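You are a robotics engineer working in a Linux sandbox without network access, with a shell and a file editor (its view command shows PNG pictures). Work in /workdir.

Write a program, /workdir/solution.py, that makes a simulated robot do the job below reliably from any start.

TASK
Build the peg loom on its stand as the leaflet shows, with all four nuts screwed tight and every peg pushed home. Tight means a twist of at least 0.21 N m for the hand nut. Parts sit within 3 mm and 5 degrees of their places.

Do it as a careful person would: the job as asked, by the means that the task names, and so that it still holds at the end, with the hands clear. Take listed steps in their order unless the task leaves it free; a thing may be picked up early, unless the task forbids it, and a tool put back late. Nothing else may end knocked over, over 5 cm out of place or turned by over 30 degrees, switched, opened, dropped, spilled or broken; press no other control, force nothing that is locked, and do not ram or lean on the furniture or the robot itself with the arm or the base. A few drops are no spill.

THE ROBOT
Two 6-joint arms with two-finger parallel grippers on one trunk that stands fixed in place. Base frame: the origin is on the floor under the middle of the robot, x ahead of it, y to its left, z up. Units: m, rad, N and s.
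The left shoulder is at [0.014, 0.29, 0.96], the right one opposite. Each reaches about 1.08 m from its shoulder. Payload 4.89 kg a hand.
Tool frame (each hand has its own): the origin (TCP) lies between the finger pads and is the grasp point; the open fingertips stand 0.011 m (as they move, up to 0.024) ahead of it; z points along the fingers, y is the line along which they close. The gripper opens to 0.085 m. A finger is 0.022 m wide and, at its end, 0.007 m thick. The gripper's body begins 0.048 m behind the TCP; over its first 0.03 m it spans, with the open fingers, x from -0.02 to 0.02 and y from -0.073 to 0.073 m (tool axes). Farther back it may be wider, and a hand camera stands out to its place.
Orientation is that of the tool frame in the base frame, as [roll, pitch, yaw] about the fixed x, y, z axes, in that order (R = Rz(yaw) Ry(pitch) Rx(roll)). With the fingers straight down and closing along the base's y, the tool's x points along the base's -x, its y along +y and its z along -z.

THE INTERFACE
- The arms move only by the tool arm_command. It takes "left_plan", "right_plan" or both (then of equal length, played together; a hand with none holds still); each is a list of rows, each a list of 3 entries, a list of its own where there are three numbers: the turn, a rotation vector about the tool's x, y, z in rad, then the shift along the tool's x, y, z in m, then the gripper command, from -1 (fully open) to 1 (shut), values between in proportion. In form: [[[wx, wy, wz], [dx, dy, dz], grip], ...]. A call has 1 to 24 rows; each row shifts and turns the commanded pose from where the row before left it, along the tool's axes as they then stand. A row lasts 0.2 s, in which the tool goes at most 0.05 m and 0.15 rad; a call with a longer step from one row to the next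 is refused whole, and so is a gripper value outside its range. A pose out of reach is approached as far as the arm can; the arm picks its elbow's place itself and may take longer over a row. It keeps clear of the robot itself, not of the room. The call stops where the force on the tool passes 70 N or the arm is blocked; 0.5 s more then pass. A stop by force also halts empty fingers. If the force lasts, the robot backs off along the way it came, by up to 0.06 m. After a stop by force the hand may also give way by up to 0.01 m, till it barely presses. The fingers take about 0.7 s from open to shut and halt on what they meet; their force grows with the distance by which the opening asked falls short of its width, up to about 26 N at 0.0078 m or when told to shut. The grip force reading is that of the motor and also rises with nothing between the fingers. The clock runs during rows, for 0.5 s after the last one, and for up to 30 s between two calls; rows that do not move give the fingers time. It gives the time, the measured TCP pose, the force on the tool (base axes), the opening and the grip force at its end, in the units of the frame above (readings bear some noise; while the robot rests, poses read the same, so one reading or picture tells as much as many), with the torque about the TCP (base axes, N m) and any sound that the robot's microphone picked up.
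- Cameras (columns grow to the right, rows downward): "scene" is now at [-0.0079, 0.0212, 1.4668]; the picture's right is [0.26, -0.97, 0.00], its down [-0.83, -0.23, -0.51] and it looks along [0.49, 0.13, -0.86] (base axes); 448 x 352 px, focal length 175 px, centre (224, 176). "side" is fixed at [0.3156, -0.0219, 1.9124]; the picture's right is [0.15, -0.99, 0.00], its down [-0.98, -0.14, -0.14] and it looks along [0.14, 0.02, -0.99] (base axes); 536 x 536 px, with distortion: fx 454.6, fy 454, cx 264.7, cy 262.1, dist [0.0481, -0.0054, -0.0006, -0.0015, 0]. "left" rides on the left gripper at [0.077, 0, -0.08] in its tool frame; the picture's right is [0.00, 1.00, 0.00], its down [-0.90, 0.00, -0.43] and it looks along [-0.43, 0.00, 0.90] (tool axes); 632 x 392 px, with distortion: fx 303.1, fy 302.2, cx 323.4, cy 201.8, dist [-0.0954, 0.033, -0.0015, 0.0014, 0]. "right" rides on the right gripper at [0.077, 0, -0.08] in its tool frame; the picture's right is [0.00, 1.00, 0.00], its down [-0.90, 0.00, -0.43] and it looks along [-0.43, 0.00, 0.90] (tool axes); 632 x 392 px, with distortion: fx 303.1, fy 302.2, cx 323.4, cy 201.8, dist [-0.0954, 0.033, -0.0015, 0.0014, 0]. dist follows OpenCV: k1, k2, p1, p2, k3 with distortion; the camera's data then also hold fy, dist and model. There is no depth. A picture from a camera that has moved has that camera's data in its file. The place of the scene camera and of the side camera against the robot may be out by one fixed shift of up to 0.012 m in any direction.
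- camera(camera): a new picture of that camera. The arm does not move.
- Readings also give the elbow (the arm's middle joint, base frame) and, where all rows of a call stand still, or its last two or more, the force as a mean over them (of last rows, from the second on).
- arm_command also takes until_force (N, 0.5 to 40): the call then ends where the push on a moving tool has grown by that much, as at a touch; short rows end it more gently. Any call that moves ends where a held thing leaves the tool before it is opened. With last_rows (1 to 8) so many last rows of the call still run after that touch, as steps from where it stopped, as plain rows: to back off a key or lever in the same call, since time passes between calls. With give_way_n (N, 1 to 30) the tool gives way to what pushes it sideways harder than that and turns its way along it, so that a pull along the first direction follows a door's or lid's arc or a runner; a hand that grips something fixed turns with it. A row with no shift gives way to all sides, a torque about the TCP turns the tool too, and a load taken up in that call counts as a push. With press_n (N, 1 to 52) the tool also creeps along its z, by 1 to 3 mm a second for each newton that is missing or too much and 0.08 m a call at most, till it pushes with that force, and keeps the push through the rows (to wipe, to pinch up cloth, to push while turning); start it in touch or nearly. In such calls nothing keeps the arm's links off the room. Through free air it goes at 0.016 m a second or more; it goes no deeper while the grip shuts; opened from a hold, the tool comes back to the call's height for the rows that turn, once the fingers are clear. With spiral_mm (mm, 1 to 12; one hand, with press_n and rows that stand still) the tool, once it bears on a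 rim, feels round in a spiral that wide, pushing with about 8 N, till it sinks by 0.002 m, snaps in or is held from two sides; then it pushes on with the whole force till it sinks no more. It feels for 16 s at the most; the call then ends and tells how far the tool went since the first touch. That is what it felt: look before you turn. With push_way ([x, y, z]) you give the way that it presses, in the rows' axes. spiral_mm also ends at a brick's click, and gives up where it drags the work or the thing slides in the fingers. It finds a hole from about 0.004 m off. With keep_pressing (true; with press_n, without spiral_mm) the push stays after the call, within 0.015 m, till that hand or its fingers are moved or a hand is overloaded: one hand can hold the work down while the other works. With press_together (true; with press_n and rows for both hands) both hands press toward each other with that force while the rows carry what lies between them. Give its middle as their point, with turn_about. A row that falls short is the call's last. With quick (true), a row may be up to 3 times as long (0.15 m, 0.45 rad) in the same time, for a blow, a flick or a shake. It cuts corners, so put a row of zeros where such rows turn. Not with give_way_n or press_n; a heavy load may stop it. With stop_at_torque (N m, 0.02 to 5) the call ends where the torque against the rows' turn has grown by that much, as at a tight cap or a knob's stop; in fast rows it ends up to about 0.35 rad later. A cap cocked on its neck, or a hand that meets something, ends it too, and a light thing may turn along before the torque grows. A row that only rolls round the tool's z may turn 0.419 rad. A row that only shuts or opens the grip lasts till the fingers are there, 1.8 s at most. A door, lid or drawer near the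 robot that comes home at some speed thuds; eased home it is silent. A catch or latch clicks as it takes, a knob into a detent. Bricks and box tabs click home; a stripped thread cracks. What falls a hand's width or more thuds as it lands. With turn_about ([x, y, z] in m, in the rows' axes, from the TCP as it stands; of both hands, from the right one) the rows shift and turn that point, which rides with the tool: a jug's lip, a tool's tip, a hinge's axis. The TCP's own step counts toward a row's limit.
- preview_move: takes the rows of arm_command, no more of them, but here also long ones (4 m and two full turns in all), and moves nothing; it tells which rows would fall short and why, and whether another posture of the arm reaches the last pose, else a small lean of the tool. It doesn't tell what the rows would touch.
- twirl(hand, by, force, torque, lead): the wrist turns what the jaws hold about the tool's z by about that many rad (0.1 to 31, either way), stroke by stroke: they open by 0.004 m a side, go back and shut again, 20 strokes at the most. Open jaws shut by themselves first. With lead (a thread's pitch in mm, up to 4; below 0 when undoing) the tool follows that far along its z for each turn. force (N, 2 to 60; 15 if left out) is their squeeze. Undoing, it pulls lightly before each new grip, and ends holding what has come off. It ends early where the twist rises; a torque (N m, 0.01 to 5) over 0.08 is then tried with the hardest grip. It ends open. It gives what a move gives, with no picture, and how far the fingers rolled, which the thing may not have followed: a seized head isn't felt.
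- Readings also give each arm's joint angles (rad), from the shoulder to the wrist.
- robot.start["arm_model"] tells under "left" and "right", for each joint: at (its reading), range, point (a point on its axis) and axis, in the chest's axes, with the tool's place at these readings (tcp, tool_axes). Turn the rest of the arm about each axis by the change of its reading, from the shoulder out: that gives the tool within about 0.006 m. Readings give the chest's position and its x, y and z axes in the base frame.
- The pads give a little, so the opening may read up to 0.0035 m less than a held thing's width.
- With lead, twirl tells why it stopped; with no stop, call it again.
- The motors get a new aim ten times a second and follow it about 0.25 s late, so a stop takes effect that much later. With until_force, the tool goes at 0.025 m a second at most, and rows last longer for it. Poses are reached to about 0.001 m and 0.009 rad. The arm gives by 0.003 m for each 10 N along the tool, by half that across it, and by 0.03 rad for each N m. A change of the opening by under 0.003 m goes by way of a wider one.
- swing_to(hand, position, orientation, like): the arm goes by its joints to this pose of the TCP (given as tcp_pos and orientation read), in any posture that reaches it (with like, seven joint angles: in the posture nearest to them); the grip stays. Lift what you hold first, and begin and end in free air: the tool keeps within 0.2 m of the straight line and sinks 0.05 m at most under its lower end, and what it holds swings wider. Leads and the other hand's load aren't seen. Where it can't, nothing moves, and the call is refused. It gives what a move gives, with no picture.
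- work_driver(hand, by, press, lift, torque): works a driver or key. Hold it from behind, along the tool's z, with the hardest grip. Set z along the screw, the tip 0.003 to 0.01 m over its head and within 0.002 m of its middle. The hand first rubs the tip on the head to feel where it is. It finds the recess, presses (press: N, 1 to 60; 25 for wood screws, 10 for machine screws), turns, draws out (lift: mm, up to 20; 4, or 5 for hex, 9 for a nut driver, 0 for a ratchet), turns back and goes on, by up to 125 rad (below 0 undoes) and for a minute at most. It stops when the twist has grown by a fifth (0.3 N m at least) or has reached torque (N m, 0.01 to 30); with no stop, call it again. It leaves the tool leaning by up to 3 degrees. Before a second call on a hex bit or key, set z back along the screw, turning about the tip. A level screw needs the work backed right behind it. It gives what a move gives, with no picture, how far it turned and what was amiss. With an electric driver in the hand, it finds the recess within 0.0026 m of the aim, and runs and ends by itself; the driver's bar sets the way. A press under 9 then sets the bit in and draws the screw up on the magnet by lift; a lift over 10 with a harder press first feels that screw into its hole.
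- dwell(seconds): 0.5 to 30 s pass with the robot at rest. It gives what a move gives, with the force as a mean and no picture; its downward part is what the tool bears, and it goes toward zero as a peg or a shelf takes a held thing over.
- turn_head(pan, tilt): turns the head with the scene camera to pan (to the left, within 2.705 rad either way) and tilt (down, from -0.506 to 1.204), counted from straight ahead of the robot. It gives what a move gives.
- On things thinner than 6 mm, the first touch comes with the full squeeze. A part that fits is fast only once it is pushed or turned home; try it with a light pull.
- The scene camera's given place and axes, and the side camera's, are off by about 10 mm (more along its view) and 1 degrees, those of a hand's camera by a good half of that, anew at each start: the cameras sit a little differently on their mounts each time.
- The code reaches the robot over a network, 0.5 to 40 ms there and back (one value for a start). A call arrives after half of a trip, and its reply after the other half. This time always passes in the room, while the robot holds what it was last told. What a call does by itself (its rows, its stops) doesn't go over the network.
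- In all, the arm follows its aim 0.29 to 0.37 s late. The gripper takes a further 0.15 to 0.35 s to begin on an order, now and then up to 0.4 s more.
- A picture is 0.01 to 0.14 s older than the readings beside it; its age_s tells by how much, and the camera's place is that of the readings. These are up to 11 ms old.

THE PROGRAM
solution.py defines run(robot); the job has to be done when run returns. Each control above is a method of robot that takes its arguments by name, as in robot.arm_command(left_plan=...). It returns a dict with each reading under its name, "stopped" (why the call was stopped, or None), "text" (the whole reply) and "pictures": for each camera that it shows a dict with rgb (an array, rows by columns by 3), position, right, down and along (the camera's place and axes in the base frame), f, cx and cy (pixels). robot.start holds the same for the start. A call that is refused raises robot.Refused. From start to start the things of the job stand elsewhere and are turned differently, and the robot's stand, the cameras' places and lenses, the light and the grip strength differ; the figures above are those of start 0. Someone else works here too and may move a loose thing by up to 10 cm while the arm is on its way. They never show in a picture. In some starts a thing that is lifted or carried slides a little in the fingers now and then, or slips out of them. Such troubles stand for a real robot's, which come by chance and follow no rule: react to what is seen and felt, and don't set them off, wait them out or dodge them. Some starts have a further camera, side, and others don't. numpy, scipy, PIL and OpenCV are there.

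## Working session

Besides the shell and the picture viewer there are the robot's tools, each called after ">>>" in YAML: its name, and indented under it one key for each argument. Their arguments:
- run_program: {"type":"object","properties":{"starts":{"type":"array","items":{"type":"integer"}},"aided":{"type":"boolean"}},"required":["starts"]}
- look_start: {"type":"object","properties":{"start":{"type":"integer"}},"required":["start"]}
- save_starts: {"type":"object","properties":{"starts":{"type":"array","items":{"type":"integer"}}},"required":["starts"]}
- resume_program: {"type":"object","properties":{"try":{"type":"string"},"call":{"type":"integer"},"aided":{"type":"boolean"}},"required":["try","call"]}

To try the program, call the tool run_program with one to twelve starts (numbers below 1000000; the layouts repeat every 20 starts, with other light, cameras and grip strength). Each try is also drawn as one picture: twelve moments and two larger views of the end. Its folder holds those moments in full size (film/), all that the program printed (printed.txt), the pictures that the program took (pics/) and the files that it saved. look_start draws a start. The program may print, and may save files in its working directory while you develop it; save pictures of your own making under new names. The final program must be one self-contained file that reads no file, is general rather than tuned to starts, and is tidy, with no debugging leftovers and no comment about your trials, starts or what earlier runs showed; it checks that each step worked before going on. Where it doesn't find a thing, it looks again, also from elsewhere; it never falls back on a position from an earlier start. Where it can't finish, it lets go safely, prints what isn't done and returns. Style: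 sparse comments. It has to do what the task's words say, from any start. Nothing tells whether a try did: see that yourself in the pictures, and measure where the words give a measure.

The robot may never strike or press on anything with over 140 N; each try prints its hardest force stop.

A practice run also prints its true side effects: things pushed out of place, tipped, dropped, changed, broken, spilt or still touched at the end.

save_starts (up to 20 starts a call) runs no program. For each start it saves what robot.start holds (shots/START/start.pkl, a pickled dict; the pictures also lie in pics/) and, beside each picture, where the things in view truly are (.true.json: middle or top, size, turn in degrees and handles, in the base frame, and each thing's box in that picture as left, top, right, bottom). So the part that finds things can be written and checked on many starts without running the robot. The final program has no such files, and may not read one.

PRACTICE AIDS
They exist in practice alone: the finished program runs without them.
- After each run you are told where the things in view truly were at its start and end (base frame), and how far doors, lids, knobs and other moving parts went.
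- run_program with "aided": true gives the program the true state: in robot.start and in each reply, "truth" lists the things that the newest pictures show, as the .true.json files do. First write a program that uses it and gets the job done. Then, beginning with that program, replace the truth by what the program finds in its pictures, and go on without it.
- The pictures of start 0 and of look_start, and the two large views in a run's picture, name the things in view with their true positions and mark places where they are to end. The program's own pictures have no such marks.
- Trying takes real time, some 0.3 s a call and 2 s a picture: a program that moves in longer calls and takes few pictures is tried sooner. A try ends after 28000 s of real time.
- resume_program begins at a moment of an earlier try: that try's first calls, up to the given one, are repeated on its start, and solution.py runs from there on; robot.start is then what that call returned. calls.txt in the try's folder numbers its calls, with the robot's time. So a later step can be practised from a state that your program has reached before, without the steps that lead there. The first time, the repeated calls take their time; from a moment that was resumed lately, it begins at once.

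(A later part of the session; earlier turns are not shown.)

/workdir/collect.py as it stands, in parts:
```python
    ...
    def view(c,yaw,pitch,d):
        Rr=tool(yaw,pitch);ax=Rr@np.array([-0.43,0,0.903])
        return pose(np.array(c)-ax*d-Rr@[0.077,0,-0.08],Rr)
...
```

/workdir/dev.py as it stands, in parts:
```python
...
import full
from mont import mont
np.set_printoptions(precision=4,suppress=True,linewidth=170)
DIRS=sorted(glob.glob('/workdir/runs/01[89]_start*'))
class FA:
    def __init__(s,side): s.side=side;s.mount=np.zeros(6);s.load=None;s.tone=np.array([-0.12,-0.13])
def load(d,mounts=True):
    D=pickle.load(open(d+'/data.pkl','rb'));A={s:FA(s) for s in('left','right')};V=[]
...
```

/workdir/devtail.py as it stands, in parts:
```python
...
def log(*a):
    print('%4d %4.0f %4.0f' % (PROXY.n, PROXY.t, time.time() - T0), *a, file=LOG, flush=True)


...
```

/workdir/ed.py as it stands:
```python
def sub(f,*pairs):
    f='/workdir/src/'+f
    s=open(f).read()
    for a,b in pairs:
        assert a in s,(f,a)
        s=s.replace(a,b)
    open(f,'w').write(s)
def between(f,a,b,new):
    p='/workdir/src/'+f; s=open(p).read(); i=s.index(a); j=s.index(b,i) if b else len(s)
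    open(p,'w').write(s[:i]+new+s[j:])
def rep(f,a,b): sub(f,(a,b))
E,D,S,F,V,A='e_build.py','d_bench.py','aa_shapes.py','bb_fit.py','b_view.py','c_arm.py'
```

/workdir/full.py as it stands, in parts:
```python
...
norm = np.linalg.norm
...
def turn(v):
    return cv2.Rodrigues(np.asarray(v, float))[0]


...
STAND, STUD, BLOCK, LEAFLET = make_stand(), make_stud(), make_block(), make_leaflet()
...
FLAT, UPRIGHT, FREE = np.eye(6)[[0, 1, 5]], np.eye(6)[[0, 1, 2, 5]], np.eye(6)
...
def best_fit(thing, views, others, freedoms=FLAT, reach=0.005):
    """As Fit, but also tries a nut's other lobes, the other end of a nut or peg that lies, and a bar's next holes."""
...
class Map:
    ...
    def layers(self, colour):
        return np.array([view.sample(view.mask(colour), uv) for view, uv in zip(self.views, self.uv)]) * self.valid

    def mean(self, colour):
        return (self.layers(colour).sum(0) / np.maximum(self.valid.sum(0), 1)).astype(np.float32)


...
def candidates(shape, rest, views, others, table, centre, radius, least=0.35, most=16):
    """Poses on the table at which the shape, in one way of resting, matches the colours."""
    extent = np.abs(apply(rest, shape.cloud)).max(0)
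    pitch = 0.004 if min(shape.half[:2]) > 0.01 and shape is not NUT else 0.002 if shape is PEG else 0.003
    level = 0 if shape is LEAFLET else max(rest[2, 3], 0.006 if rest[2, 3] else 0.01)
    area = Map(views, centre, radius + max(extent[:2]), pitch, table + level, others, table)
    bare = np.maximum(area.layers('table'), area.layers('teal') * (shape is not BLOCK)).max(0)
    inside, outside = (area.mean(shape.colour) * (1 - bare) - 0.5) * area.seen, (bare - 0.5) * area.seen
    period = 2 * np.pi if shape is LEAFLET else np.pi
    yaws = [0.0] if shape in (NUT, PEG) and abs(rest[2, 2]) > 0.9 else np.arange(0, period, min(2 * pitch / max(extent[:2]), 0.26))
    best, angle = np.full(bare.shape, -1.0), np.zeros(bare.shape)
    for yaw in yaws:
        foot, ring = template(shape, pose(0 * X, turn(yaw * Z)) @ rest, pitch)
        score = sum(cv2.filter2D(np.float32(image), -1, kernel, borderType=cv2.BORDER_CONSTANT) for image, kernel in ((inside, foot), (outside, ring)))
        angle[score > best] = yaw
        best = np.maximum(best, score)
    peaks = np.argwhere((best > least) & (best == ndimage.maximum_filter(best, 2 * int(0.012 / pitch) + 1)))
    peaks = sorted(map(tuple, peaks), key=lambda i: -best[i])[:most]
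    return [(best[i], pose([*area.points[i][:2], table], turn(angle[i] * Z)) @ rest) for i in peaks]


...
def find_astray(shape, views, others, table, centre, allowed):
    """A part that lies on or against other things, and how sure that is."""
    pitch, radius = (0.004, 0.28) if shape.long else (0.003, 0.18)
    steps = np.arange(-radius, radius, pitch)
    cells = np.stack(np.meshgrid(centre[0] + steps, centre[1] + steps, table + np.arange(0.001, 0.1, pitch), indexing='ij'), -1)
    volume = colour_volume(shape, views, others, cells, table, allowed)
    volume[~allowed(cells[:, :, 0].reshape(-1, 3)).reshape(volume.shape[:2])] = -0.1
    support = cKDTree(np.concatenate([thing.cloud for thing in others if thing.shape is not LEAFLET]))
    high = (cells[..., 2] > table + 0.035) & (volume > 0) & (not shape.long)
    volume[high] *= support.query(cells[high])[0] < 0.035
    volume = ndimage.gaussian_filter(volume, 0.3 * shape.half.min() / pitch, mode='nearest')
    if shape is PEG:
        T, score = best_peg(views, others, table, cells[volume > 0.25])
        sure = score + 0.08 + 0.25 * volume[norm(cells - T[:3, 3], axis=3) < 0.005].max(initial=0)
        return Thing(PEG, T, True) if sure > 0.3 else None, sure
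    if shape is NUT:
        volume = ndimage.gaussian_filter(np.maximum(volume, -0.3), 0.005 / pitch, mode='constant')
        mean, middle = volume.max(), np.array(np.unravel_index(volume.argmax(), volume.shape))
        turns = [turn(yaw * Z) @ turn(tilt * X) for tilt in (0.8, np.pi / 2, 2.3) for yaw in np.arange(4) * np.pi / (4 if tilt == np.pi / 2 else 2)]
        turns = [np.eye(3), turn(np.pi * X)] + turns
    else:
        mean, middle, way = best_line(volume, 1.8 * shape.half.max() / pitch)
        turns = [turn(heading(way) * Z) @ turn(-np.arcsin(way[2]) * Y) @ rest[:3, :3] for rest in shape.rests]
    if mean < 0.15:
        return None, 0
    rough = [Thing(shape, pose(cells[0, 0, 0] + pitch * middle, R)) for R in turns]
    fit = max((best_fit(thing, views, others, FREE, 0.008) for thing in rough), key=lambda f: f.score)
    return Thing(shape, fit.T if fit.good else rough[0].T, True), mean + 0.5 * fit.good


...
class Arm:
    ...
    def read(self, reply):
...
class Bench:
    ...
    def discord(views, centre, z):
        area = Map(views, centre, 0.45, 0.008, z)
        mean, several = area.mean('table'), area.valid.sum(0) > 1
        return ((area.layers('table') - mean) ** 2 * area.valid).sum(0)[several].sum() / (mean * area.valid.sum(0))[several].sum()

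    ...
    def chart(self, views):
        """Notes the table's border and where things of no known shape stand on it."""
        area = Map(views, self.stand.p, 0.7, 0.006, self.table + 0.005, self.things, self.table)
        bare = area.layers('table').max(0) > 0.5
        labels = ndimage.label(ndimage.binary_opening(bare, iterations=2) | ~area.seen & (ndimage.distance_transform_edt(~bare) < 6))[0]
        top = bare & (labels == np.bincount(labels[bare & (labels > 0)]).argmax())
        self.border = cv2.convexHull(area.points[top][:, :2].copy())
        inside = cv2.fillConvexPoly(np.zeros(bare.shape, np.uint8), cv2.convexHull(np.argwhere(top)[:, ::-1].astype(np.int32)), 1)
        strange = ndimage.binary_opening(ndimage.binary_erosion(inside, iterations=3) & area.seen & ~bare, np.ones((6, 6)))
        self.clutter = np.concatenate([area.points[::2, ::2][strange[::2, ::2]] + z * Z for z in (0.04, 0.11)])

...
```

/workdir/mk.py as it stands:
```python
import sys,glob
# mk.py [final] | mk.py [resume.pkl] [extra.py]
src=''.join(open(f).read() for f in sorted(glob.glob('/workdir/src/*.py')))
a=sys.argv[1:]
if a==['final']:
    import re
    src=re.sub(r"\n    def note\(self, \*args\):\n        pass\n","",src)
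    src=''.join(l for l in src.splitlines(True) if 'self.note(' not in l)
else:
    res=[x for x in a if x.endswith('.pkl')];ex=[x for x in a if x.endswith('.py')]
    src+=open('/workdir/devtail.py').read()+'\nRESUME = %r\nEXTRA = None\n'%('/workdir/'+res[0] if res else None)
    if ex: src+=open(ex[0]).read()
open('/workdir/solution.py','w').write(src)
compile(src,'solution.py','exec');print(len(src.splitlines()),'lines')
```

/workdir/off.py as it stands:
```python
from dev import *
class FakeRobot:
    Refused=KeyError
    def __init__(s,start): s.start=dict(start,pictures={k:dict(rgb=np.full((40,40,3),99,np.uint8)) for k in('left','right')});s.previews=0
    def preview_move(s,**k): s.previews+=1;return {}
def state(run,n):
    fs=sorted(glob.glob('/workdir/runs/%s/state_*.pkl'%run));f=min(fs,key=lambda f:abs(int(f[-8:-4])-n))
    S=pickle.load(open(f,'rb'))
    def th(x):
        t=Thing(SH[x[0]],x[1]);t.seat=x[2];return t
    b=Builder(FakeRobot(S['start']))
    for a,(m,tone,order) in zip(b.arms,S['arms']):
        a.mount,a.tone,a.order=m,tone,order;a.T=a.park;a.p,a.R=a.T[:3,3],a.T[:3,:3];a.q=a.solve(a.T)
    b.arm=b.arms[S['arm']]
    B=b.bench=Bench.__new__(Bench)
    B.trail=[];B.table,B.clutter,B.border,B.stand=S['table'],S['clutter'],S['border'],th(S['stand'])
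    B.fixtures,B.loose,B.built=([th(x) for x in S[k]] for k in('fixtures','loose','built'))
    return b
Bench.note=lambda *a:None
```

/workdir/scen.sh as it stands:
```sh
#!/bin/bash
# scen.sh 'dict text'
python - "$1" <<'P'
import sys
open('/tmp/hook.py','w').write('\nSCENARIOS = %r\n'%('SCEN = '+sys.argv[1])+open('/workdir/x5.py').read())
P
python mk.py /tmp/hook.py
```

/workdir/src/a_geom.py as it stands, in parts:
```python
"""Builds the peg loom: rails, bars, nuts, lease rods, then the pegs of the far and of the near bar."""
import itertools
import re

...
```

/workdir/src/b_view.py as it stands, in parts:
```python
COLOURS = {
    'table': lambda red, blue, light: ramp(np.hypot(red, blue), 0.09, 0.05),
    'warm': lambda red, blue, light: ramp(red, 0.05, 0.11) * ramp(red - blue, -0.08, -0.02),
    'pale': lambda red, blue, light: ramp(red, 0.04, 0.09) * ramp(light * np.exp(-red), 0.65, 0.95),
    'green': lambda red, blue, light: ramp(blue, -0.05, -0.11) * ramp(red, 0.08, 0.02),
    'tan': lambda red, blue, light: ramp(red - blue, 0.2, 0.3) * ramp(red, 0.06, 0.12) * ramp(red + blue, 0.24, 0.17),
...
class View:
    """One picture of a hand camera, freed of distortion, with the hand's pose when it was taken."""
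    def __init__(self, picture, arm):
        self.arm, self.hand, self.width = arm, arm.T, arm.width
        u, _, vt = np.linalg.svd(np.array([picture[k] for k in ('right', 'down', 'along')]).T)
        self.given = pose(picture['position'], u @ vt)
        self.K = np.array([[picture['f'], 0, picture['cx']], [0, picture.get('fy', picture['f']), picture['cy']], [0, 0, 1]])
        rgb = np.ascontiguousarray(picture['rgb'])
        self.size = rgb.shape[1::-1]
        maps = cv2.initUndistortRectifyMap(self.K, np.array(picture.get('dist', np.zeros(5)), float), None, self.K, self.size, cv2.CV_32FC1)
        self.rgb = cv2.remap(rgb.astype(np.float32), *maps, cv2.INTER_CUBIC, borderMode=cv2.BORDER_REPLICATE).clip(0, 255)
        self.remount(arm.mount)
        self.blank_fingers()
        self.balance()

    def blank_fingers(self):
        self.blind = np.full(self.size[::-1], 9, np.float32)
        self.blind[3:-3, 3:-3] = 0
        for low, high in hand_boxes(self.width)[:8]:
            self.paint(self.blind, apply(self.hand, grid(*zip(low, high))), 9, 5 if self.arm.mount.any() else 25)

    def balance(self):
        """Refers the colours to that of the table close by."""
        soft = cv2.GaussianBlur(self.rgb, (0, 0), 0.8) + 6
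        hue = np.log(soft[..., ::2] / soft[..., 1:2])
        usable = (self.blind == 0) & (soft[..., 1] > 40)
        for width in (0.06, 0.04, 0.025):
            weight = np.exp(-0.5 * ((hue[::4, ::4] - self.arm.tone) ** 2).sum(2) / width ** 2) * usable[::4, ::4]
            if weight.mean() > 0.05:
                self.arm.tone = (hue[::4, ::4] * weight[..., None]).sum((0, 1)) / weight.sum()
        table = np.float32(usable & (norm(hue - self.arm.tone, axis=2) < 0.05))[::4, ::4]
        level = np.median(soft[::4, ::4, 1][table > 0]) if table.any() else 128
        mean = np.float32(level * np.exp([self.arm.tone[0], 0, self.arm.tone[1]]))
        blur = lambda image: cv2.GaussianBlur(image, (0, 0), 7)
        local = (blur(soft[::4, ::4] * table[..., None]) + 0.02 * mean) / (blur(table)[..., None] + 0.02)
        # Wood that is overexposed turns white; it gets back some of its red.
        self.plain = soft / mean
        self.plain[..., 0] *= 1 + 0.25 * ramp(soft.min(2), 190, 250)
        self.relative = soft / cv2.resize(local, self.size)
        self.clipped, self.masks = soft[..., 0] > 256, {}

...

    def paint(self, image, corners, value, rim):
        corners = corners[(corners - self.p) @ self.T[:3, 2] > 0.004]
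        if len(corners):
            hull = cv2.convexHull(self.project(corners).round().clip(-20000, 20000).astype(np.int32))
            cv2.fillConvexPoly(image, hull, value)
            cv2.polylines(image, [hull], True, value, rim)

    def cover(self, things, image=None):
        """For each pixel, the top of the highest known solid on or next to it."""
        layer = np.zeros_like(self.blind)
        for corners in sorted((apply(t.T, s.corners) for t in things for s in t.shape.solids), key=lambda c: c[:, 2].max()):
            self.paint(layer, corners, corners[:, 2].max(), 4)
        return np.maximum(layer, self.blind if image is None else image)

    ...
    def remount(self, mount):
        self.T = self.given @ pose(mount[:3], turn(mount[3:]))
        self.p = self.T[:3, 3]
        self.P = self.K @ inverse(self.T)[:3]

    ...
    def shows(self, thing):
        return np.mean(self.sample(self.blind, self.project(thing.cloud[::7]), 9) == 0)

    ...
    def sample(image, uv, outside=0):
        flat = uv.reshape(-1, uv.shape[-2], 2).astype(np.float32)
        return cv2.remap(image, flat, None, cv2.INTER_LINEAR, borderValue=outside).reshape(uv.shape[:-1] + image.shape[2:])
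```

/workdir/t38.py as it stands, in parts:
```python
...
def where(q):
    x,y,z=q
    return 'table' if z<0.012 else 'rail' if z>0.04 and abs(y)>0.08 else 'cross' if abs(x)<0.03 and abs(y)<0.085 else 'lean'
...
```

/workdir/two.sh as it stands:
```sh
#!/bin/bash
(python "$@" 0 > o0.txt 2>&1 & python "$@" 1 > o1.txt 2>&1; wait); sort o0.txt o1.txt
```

View /workdir/v/a1.png

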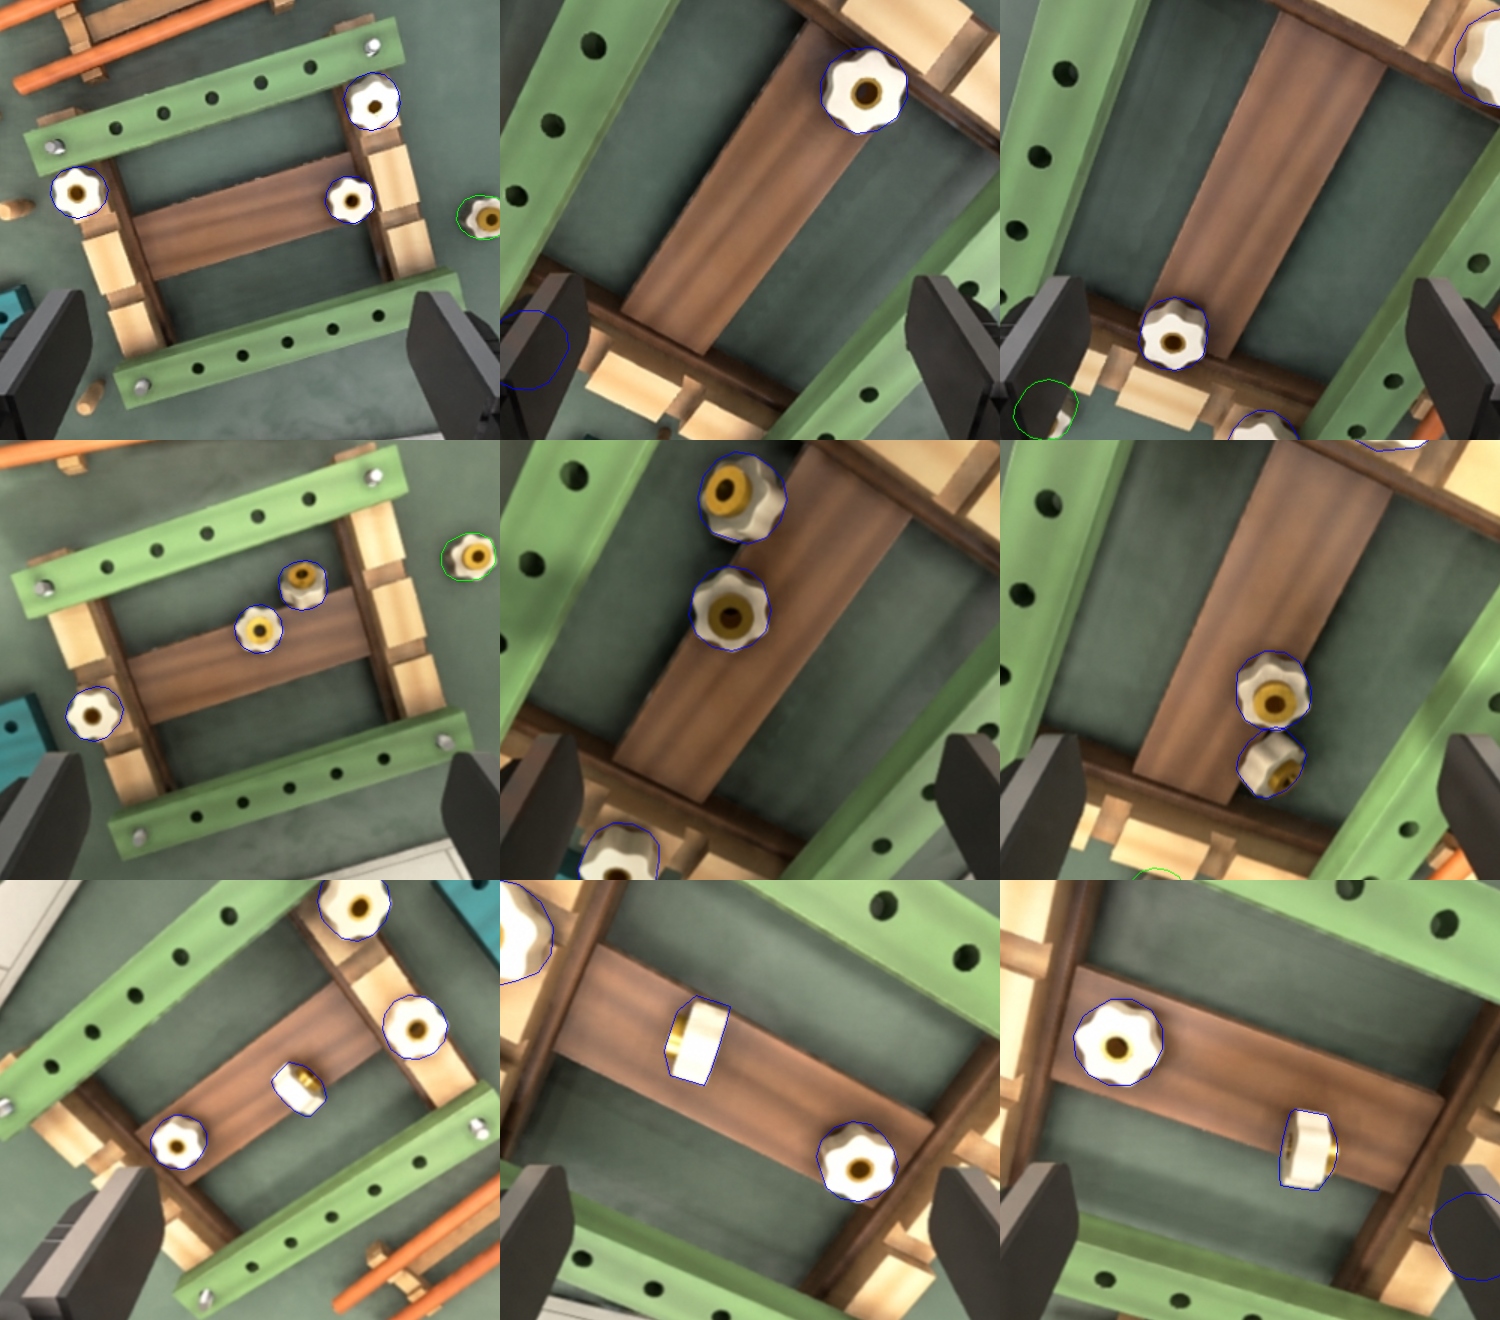

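```bash
cd /workdir && python - <<'EOF'
from ed import *
rep(F,'''        turns = [turn(yaw * Z) @ turn(tilt * X) for tilt in (0.8, np.pi / 2, 2.3) for yaw in np.arange(4) * np.pi / (4 if tilt == np.pi / 2 else 2)]
        turns = [np.eye(3), turn(np.pi * X)] + turns
''','''        turns = [turn(yaw * Z) @ turn(tilt * X) for tilt in np.arange(5) * np.pi / 4 for yaw in ((0, 2.1, -2.1) if 0 < tilt < 3 else (0,))]
''')
rep(F,'''    fit = max((best_fit(thing, views, others, FREE, 0.008) for thing in rough), key=lambda f: f.score)
''','''    near = sorted(views, key=lambda view: norm(view.p - rough[0].p) - view.shows(rough[0]))[:5]
    fit = max((best_fit(thing, near, others, FREE, 0.008) for thing in rough), key=lambda f: f.score)
''')
EOF
time ./two.sh t44.py
```

```text
70 210 1.01 [ 7. 70. 26.] [-0.01 -0.04  1.  ] grasp 1s
70 210 9.00 [ 52. 166.   9.] [ 0. -0. -1.]  1s
70 268 0.90 [ 7. 70. 26.] [-0.02 -0.02  1.  ] grasp 1s
70 268 0.92 [-51. -98.  48.] [0.01 0.01 1.  ] grasp 1s
70 268 1.08 [-53.  95.  50.] [ 0.46 -0.16  0.87] grasp 1s
70 268 9.00 [ 52. 165.   9.] [ 0. -0. -1.]  1s
72 182 0.58 [-36.  51.  13.] [0. 0. 1.] grasp 1s
72 182 9.00 [-17. 166.   9.] [-0. -0. -1.]  1s
72 231 0.92 [  -1. -102.   47.] [-0.    0.02  1.  ] grasp 1s
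72 231 1.02 [-17.  12.  24.] [-0.01  0.02 -1.  ] grasp 1s
72 231 1.10 [-36.  50.  17.] [ 0.57  0.04 -0.82] grasp 1s
72 231 9.00 [-17. 166.   9.] [-0. -0. -1.]  1s
75 181 0.78 [  52. -113.   50.] [-0.46 -0.03  0.89] grasp 2s
75 181 1.06 [ 4. 55. 25.] [-0.01 -0.03  1.  ] grasp 2s
75 233 0.66 [ -17. -103.   47.] [ 0.02 -0.    1.  ] grasp 1s
75 233 0.79 [  52. -113.   50.] [-0.45 -0.03  0.89] grasp 1s
75 233 1.01 [-11. -31.  34.] [-0.16  0.99  0.02] grasp 1s
75 233 1.06 [ 4. 55. 25.] [-0.   -0.04  1.  ] grasp 1s
real	2m39.382s
user	4m4.022s
sys	0m1.633s
```

```bash
cd /workdir && ./scen.sh '{80: dict(steps=R_+B_+N_[:1]+D_+P_[:3], drops={PEG:[(0.008,0.03,0.07),None,(-0.006,-0.04,0.08)]}, limit=4800), 81: dict(steps=R_+B_+N_[:1]+D_+P_[:3], drops={PEG:[(0.0,0.098,0.08),None,(0.048,0.02,0.08)]}, limit=4800), 82: dict(steps=R_+B_+N_[:3], drops={NUT:[(0.0,0.1,0.08),None,(0.005,0.04,0.08),None,(0.045,-0.03,0.08)]}, limit=4800), 83: dict(steps=R_+B_+N_[:1]+D_+P_[:7], drops={PEG:[None]*5+[(0.012,0.0,0.08)]}, limit=4800), 84: dict(steps=R_+B_+N_[:1]+D_+P_[:3], drops={PEG:[(-0.01,0.0,0.07),None,(0.0,0.06,0.09)]}, limit=4800)}'
```

```text
2211 lines
```

>>> run_program:
  starts: [80,81,82,83,84,85,86,87,88,89]
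  aided: true

```text
start 80: the simulator could not run this start; take another

start 81: the simulator could not run this start; take another

start 82: the simulator could not run this start; take another

start 83: the simulator could not run this start; take another

start 84: the simulator could not run this start; take another

start 85: the simulator could not run this start; take another

start 86: the simulator could not run this start; take another

start 87: the simulator could not run this start; take another

start 88: the simulator could not run this start; take another

start 89: the simulator could not run this start; take another
```

```bash
cd /workdir; ls -t runs | head -12; df -h . /tmp | cat; free -m; du -sh runs; ps aux --sort=-%mem | head -8 | cut -c1-200; ls -la runs/$(ls -t runs | head -1) | head
```

```text
039_start89
039_start88
039_start85
039_start81
039_start87
039_start86
039_start82
039_start83
039_start80
039_start84
038_start71
038_start68
Filesystem      Size  Used Avail Use% Mounted on
/dev/vda        252G  5.5G   76G   7% /
/dev/vda        252G  5.5G   76G   7% /
               total        used        free      shared  buff/cache   available
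Mem:            3987         345        3687          13         156        3641
Swap:              0           0           0
3.8G	runs
USER       PID %CPU %MEM    VSZ   RSS TTY      STAT START   TIME COMMAND
root         1  0.5  0.3  69712 14432 ?        S<Ll Dec21   4:21 /process_api --firecracker-init --addr 0.0.0.0:2024 --max-ws-buffer-size 32768 --block-local-connections --log-vsock-port 5002 --contro
agent    17207  0.0  0.1   7112  4232 ?        R    06:11   0:00 ps aux --sort=-%mem
agent      446  0.0  0.0   6184  3508 ?        Ss   Dec21   0:01 bash /dev/fd/3
agent    17197  0.0  0.0   6184  3500 ?        S    06:11   0:00 bash /dev/fd/3
agent    13327  0.0  0.0   7696  3348 ?        S    06:10   0:00 sleep 60
agent    17209  0.0  0.0   7696  3348 ?        S    06:11   0:00 cut -c1-200
total 6812
drwxr-xr-x  4 agent agent   4096 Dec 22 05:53 .
drwxr-xr-x 98 agent agent   4096 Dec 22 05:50 ..
drwxr-xr-x  2 agent agent   4096 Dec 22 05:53 .link
-rw-r--r--  1 agent agent   1769 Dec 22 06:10 log.txt
drwxr-xr-x  2 agent agent   4096 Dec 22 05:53 pics
-rw-r--r--  1 agent agent      0 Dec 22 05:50 printed.txt
-rw-r--r--  1 agent agent 114572 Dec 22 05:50 solution.py
-rw-r--r--  1 agent agent 340990 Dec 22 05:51 view_0005.pkl
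-rw-r--r--  1 agent agent 315880 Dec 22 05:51 view_0007.pkl
```

```bash
cd /workdir && for s in 80 85 89; do echo == $s; tail -22 runs/039_start$s/log.txt | cut -c1-220; cat runs/039_start$s/printed.txt | tail -5; done; for s in 81 82 83 84 86 87 88; do grep -v "^ " runs/039_start$s/log.txt | tail -2| cut -c1-200; grep -E "look" runs/039_start$s/log.txt | tail -1; done
```

```text
== 80
  21   53   84    look left 8
  24   59   90    look left 9
  26   62   94    look left 10
  29   66   99    look left 11
  31   69  102    look left 12
  33   73  106    look left 13
  34   92  169 survey 
  36   96  173    look right 14
  38  100  176    look right 15
  40  106  181    look right 16
  42  108  184    look right 17
  44  113  188    look right 18
  46  116  191    look right 19
  48  120  194    look right 20
  48  120  250 update 
  48  120  252    loom w0.85 q0.96 m0.50 n1216 [-0.29 -0.07 -0.76]
  48  120  259    seat nut q0.07 m0.13 n273 [2.78 0.29 0.  ]
  48  120  260    seat rod q0.16 m0.50 n502 [-0.08 -2.49  0.  ]
  48  120  261    seat rod q0.02 m0.50 n586 [-4.37 -0.64  0.  ]
  48  120  263    seat peg q0.07 m0.50 n160 [-0.39 -6.24  0.  ]
  48  120  264    seat peg q0.07 m0.50 n163 [-1.86 -1.26  0.  ]
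  48  120  264    seat peg q0.00 m0.50 n150 [0. 0. 0.]
== 85
  46  104  176    look right 17
  48  108  181    look right 18
  51  111  185    look right 19
  53  115  189    look right 20
  53  115  338 update 
  53  115  366    loom w0.74 q0.93 m0.50 n1243 [-0.56  0.01 -0.69]
  53  115  662    seat nut q0.07 m0.15 n279 [ 3.   -0.02  0.  ]
  53  115  663    seat nut q0.15 m0.10 n214 [-0.    0.88  0.  ]
  53  115  664    seat nut q0.08 m0.23 n186 [-0.1   0.18  0.  ]
  53  115  665    seat nut q0.11 m0.20 n184 [-0.42 -3.14  0.  ]
  53  115  666    seat rod q0.11 m0.50 n533 [-1.41 -0.78  0.  ]
  53  115 1192    seat rod q0.02 m0.50 n585 [-0.33 -3.58  0.  ]
  53  115 1193    seat peg q0.02 m0.50 n155 [-2.48 -0.48  0.  ]
  53  115 1195    seat peg q0.04 m0.50 n141 [6.67 0.2  0.  ]
  53  115 1196    seat peg q0.02 m0.50 n136 [-2.72  3.48  0.  ]
  53  115 1196    seat peg q0.04 m0.50 n152 [-2.55 -1.38  0.  ]
  53  115 1197    seat peg q0.00 m0.50 n172 [0. 0. 0.]
  53  115 1198    seat peg q0.05 m0.50 n139 [-5.08  5.12  0.  ]
  53  115 1199    seat peg q0.03 m0.50 n152 [ 5.96 -1.84  0.  ]
  53  115 1200    seat peg q0.05 m0.50 n142 [0.24 6.27 0.  ]
  53  115 1201    seat peg q0.03 m0.50 n154 [ 2.   -3.34  0.  ]
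  53  115 1202    seat peg q0.03 m0.50 n164 [-0.82 -1.38  0.  ]
== 89
  44  102  154    look right 17
  46  106  158    look right 18
  48  109  162    look right 19
  50  113  166    look right 20
  50  113  555 update 
  50  113  620    loom w0.75 q0.91 m0.50 n1024 [-1.12  0.78 -1.72]
  50  113  639    seat nut q0.08 m0.20 n277 [-4.8  -0.17  0.  ]
  50  113  640    seat nut q0.16 m0.05 n226 [0.58 2.99 0.  ]
  50  113 1168    seat nut q0.07 m0.09 n238 [ 1.   -2.46  0.  ]
  50  113 1170    seat nut q0.07 m0.11 n160 [2.96 1.01 0.  ]
  50  113 1171    seat rod q0.14 m0.50 n456 [-3.11 -2.31  0.  ]
  50  113 1172    seat rod q0.04 m0.50 n542 [-9.04 -1.99  0.  ]
  50  113 1173    seat peg q0.03 m0.50 n170 [ 3.58 -0.76  0.  ]
  50  113 1174    seat peg q0.05 m0.50 n145 [-1.82  3.11  0.  ]
  50  113 1175    seat peg q0.00 m0.50 n175 [-1.26 -1.21  0.  ]
  50  113 1176    seat peg q0.00 m0.50 n172 [-0.59 -0.2   0.  ]
  50  113 1176    seat peg q0.00 m0.50 n163 [0. 0. 0.]
  50  113 1177    seat peg q0.02 m0.50 n137 [0.78 3.27 0.  ]
  50  113 1178    seat peg q0.07 m0.50 n150 [3.05 4.84 0.  ]
  50  113 1179    seat peg q0.03 m0.50 n152 [7.74 0.22 0.  ]
  50  113 1179    seat peg q0.00 m0.50 n169 [0. 0. 0.]
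  50  113 1180    seat peg q0.03 m0.50 n175 [1.36 0.56 0.  ]
  45  116  189    look right 20
  54  118  199    look right 20
  53  119  194    look right 20
  48  120  193    look right 20
  45  112  175    look right 20
  53  116  181    look right 20
  49  114  165    look right 20
```

```bash
cd /workdir && cat > e14.py <<'EOF'
from ed import *
rep(V, '''        self.rgb = cv2.remap(rgb.astype(np.float32), *maps, cv2.INTER_CUBIC, borderMode=cv2.BORDER_REPLICATE).clip(0, 255)
        self.remount(arm.mount)
        self.blank_fingers()
        self.balance()
''', '''        self.remount(arm.mount)
        self.blank_fingers()
        self.balance(cv2.remap(rgb, *maps, cv2.INTER_CUBIC, borderMode=cv2.BORDER_REPLICATE).clip(0, 255))
''')
rep(V, "        rgb = np.ascontiguousarray(picture['rgb'])\n", "        rgb = np.ascontiguousarray(picture['rgb'], np.float32)\n")
rep(V, "self.blind = np.full(self.size[::-1], 9, np.float32)", "self.blind = np.full(self.size[::-1], 9, np.uint8)")
rep(V, '''    def balance(self):
        """Refers the colours to that of the table close by."""
        soft = cv2.GaussianBlur(self.rgb, (0, 0), 0.8) + 6
''', '''    def balance(self, rgb):
        """Refers the colours to that of the table close by."""
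        soft = cv2.GaussianBlur(rgb, (0, 0), 0.8) + 6
''')
between(V, "        self.relative = soft / cv2.resize(local, self.size)\n", "    def paint(", '''        red, light, blue = np.moveaxis(soft / cv2.resize(local, self.size), 2, 0)
        red, blue = np.log(red / light), np.log(blue / light)
        red = np.where(soft[..., 0] > 256, np.maximum(red, np.maximum(blue, 0.12)), red)
        self.masks = {colour: np.uint8(255 * rule(red, blue, light) + 0.5) for colour, rule in COLOURS.items()}

    def mask(self, colour):
        """How much each pixel looks like a colour, from 0 to 1."""
        return self.masks[colour] / np.float32(255)

''')
rep(V, "layer = np.zeros_like(self.blind)", "layer = np.zeros(self.blind.shape, np.float32)")
rep(F, '''        return np.array([view.sample(view.mask(colour), uv) for view, uv in zip(self.views, self.uv)]) * self.valid

    def mean(self, colour):
        return (self.layers(colour).sum(0) / np.maximum(self.valid.sum(0), 1)).astype(np.float32)
''', '''        return (view.sample(view.mask(colour), uv) * valid for view, uv, valid in zip(self.views, self.uv, self.valid))

    def most(self, colour):
        return functools.reduce(np.maximum, self.layers(colour))

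    def mean(self, colour):
        return np.float32(sum(self.layers(colour)) / np.maximum(self.valid.sum(0), 1))
''')
rep(F, "bare = np.maximum(area.layers('table'), area.layers('teal') * (shape is not BLOCK)).max(0)", "bare = np.maximum(area.most('table'), area.most('teal') * (shape is not BLOCK))")
rep(D, "bare = area.layers('table').max(0) > 0.5", "bare = area.most('table') > 0.5")
rep(D, "((area.layers('table') - mean) ** 2 * area.valid)", "((list(area.layers('table')) - mean) ** 2 * area.valid)")
rep('/workdir/src/a_geom.py', "import itertools\n", "import functools\nimport itertools\n")
EOF
cat ed.py; python e14.py && grep -n "layers(\|\.rgb\|relative" src/*.py; python - <<'EOF'
s=open('/workdir/dev.py').read()
s=s.replace("from mont import mont\n","""from mont import mont
_bal=View.balance
def _keep(self,rgb):
    self.rgb=rgb.astype(np.uint8);_bal(self,rgb)
if 'LEAN' not in os.environ: View.balance=_keep
""")
open('/workdir/dev.py','w').write(s)
EOF
LEAN=1 python t46.py 039_start85
```

```text
def sub(f,*pairs):
    f='/workdir/src/'+f
    s=open(f).read()
    for a,b in pairs:
        assert a in s,(f,a)
        s=s.replace(a,b)
    open(f,'w').write(s)
def between(f,a,b,new):
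    p='/workdir/src/'+f; s=open(p).read(); i=s.index(a); j=s.index(b,i) if b else len(s)
    open(p,'w').write(s[:i]+new+s[j:])
def rep(f,a,b): sub(f,(a,b))
E,D,S,F,V,A='e_build.py','d_bench.py','aa_shapes.py','bb_fit.py','b_view.py','c_arm.py'
import (93, 93)
6 views (158, 158)Traceback (most recent call last):
  File "/workdir/e14.py", line 45, in <module>
    rep('/workdir/src/a_geom.py', "import itertools\n", "import functools\nimport itertools\n")
    ~~~^^^^^^^^^^^^^^^^^^^^^^^^^^^^^^^^^^^^^^^^^^^^^^^^^^^^^^^^^^^^^^^^^^^^^^^^^^^^^^^^^^^^^^^^
  File "/workdir/ed.py", line 11, in rep
    def rep(f,a,b): sub(f,(a,b))
                    ~~~^^^^^^^^^
  File "/workdir/ed.py", line 3, in sub
    s=open(f).read()
      ~~~~^^^
FileNotFoundError: [Errno 2] No such file or directory: '/workdir/src//workdir/src/a_geom.py'
Traceback (most recent call last):
  File "/workdir/t46.py", line 13, in <module>
    print('6 views',rss());B=Bench(V);print('bench',rss(),time.time()-t0)
                             ~~~~~^^^
  File "/workdir/full.py", line 932, in __init__
    for _, T in candidates(shape, shape.rests[0], views, self.things, self.table, centre, 0.58, least):
                ~~~~~~~~~~^^^^^^^^^^^^^^^^^^^^^^^^^^^^^^^^^^^^^^^^^^^^^^^^^^^^^^^^^^^^^^^^^^^^^^^^^^^^
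  File "/workdir/full.py", line 560, in candidates
    bare = np.maximum(area.most('table'), area.most('teal') * (shape is not BLOCK))
                      ~~~~~~~~~^^^^^^^^^
  File "/workdir/full.py", line 533, in most
    return functools.reduce(np.maximum, self.layers(colour))
           ^^^^^^^^^
NameError: name 'functools' is not defined. Did you forget to import 'functools'?
```

```bash
cd /workdir && sed -i 's/^import itertools$/import functools\nimport itertools/' src/a_geom.py && LEAN=1 python t46.py 039_start85
```

```text
import (93, 93)
6 views (158, 158)
bench (162, 162) 11.5369131565094
0.2454118206075789 [ 0.0045 -0.0029  0.007   0.0033  0.0094 -0.0008] (200, 209) 24.04438090324402
0.23087487212492172 [-0.0012  0.0058  0.0038 -0.0028  0.0028  0.009 ] (250, 250) 28.558875560760498
leaflets (244, 254)
chart (244, 254)
update (246, 298) 69.42368865013123
[('bar', [495.9, 600.8, 748.3]), ('rail', [336.4, 515.8, 748.3]), ('nut', [354.1, -148.9, 748.3]), ('nut', [312.1, 68.4, 748.3]), ('peg', [572.7, 26.4, 758.8]), ('peg', [365.6, 23.7, 758.8]), ('peg', [305.9, -80.6, 758.8])] 20
{'blind': (dtype('uint8'), 247), 'plain': (dtype('float32'), 2972)} ['table', 'warm', 'pale', 'green', 'tan', 'pine', 'ivory', 'brass', 'orange', 'teal']
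(234, 298)
peg (245, 329) 77.33113598823547
nut (235, 329) 78.15459656715393
bar (236, 329) 78.9939911365509
```

```bash
cd /workdir && LEAN=1 python -m cProfile -s tottime t46.py 039_start85 | grep -A28 "tottime" | cut -c1-150; rm -rf runs/039_start8[0-4] runs/039_start8[6-9]; ls runs | head -70 | tr '\n' ' '
```

```text
   ncalls  tottime  percall  cumtime  percall filename:lineno(function)
     1218   16.695    0.014   16.695    0.014 {filter2D}
   184337    8.965    0.000   10.635    0.000 full.py:377(project)
   390607    3.868    0.000    3.868    0.000 {method 'reduce' of 'numpy.ufunc' objects}
   212552    3.480    0.000    3.599    0.000 full.py:53(apply)
    18652    2.941    0.000    2.941    0.000 {remap}
     6062    2.019    0.000    9.624    0.002 full.py:357(cover)
    14772    1.848    0.000    5.326    0.000 full.py:404(outline)
     4634    1.825    0.000   20.573    0.004 full.py:422(__init__)
     4023    1.739    0.000    5.095    0.001 full.py:448(match)
   102412    1.705    0.000    1.705    0.000 {Rodrigues}
      240    1.579    0.007    2.931    0.012 full.py:669(<genexpr>)
    47309    1.307    0.000    5.422    0.000 full.py:350(paint)
   111808    1.168    0.000    9.130    0.000 full.py:476(misfit)
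   165604    1.125    0.000    1.125    0.000 {built-in method numpy.zeros}
     5083    1.076    0.000    1.076    0.000 full.py:346(mask)
    90296    0.998    0.000    3.944    0.000 full.py:400(nudged)
    81653    0.995    0.000    2.141    0.000 _linalg.py:2623(norm)
   132527    0.976    0.000    0.976    0.000 {method 'astype' of 'numpy.ndarray' objects}
       48    0.938    0.020    5.415    0.113 full.py:662(peg_votes)
    92088    0.928    0.000    1.058    0.000 _methods.py:98(_clip)
    29576    0.917    0.000   10.711    0.000 full.py:489(<lambda>)
   455271    0.873    0.000    0.873    0.000 {method 'reshape' of 'numpy.ndarray' objects}
   130030    0.862    0.000    1.150    0.000 _twodim_base_impl.py:176(eye)
    58406    0.846    0.000    0.846    0.000 {convexHull}
   111904    0.802    0.000    7.971    0.000 full.py:473(offsets)
     5530    0.738    0.000    1.347    0.000 _decomp_svd.py:16(svd)
    48189    0.719    0.000    0.719    0.000 {polylines}
   123425    0.630    0.000    1.744    0.000 full.py:43(pose)
002_start15 003_start0 004_start0 005_start0 006_start0 007_start0 008_start0 009_start0 010_start0 011_start0 012_start0 013_start0 014_start0 015_start0 016_start0 017_start0 018_start15 018_start7 019_start21 019_start22 019_start24 019_start26 019_start29 019_start31 019_start33 019_start34 019_start37 019_start38 020_start7 021_start0 021_start3 022_start0 023_start0 024_start0 025_start0 026_start0 027_start0 028_start0 029_start0 030_start0 030_start2 030_start5 031_start2 032_start0 032_start2 033_start0 033_start42 033_start46 033_start47 033_start49 033_start55 034_start0 034_start21 034_start22 034_start3 034_start42 034_start47 034_start49 034_start5 034_start55 036_start15 036_start21 036_start22 036_start24 036_start3 036_start33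 036_start46 036_start49 037_start60 037_start61 
```

```bash
cd /workdir && ./scen.sh '{90: dict(steps=R_+B_+N_[:1]+D_+P_[:3], drops={PEG:[(0.008,0.03,0.07),None,(-0.006,-0.04,0.08)]}, limit=4800), 91: dict(steps=R_+B_+N_[:1]+D_+P_[:3], drops={PEG:[(0.0,0.098,0.08),None,(0.048,0.02,0.08)]}, limit=4800), 92: dict(steps=R_+B_+N_[:3], drops={NUT:[(0.0,0.1,0.08),None,(0.005,0.04,0.08),None,(0.045,-0.03,0.08)]}, limit=4800), 93: dict(steps=R_+B_+N_[:1]+D_+P_[:7], drops={PEG:[None]*5+[(0.012,0.0,0.08)]}, limit=4800), 96: dict(steps=R_+B_+N_[:1]+D_+P_[:3], drops={PEG:[(-0.01,0.0,0.07),None,(0.0,0.06,0.09)]}, limit=4800)}'; (nohup sh -c 'for i in $(seq 1 400); do echo $(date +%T) $(free -m | sed -n 2p) >> /workdir/mon.txt; sleep 20; done' >/dev/null 2>&1 &) ; : > mon.txt
```

```text
2211 lines
```

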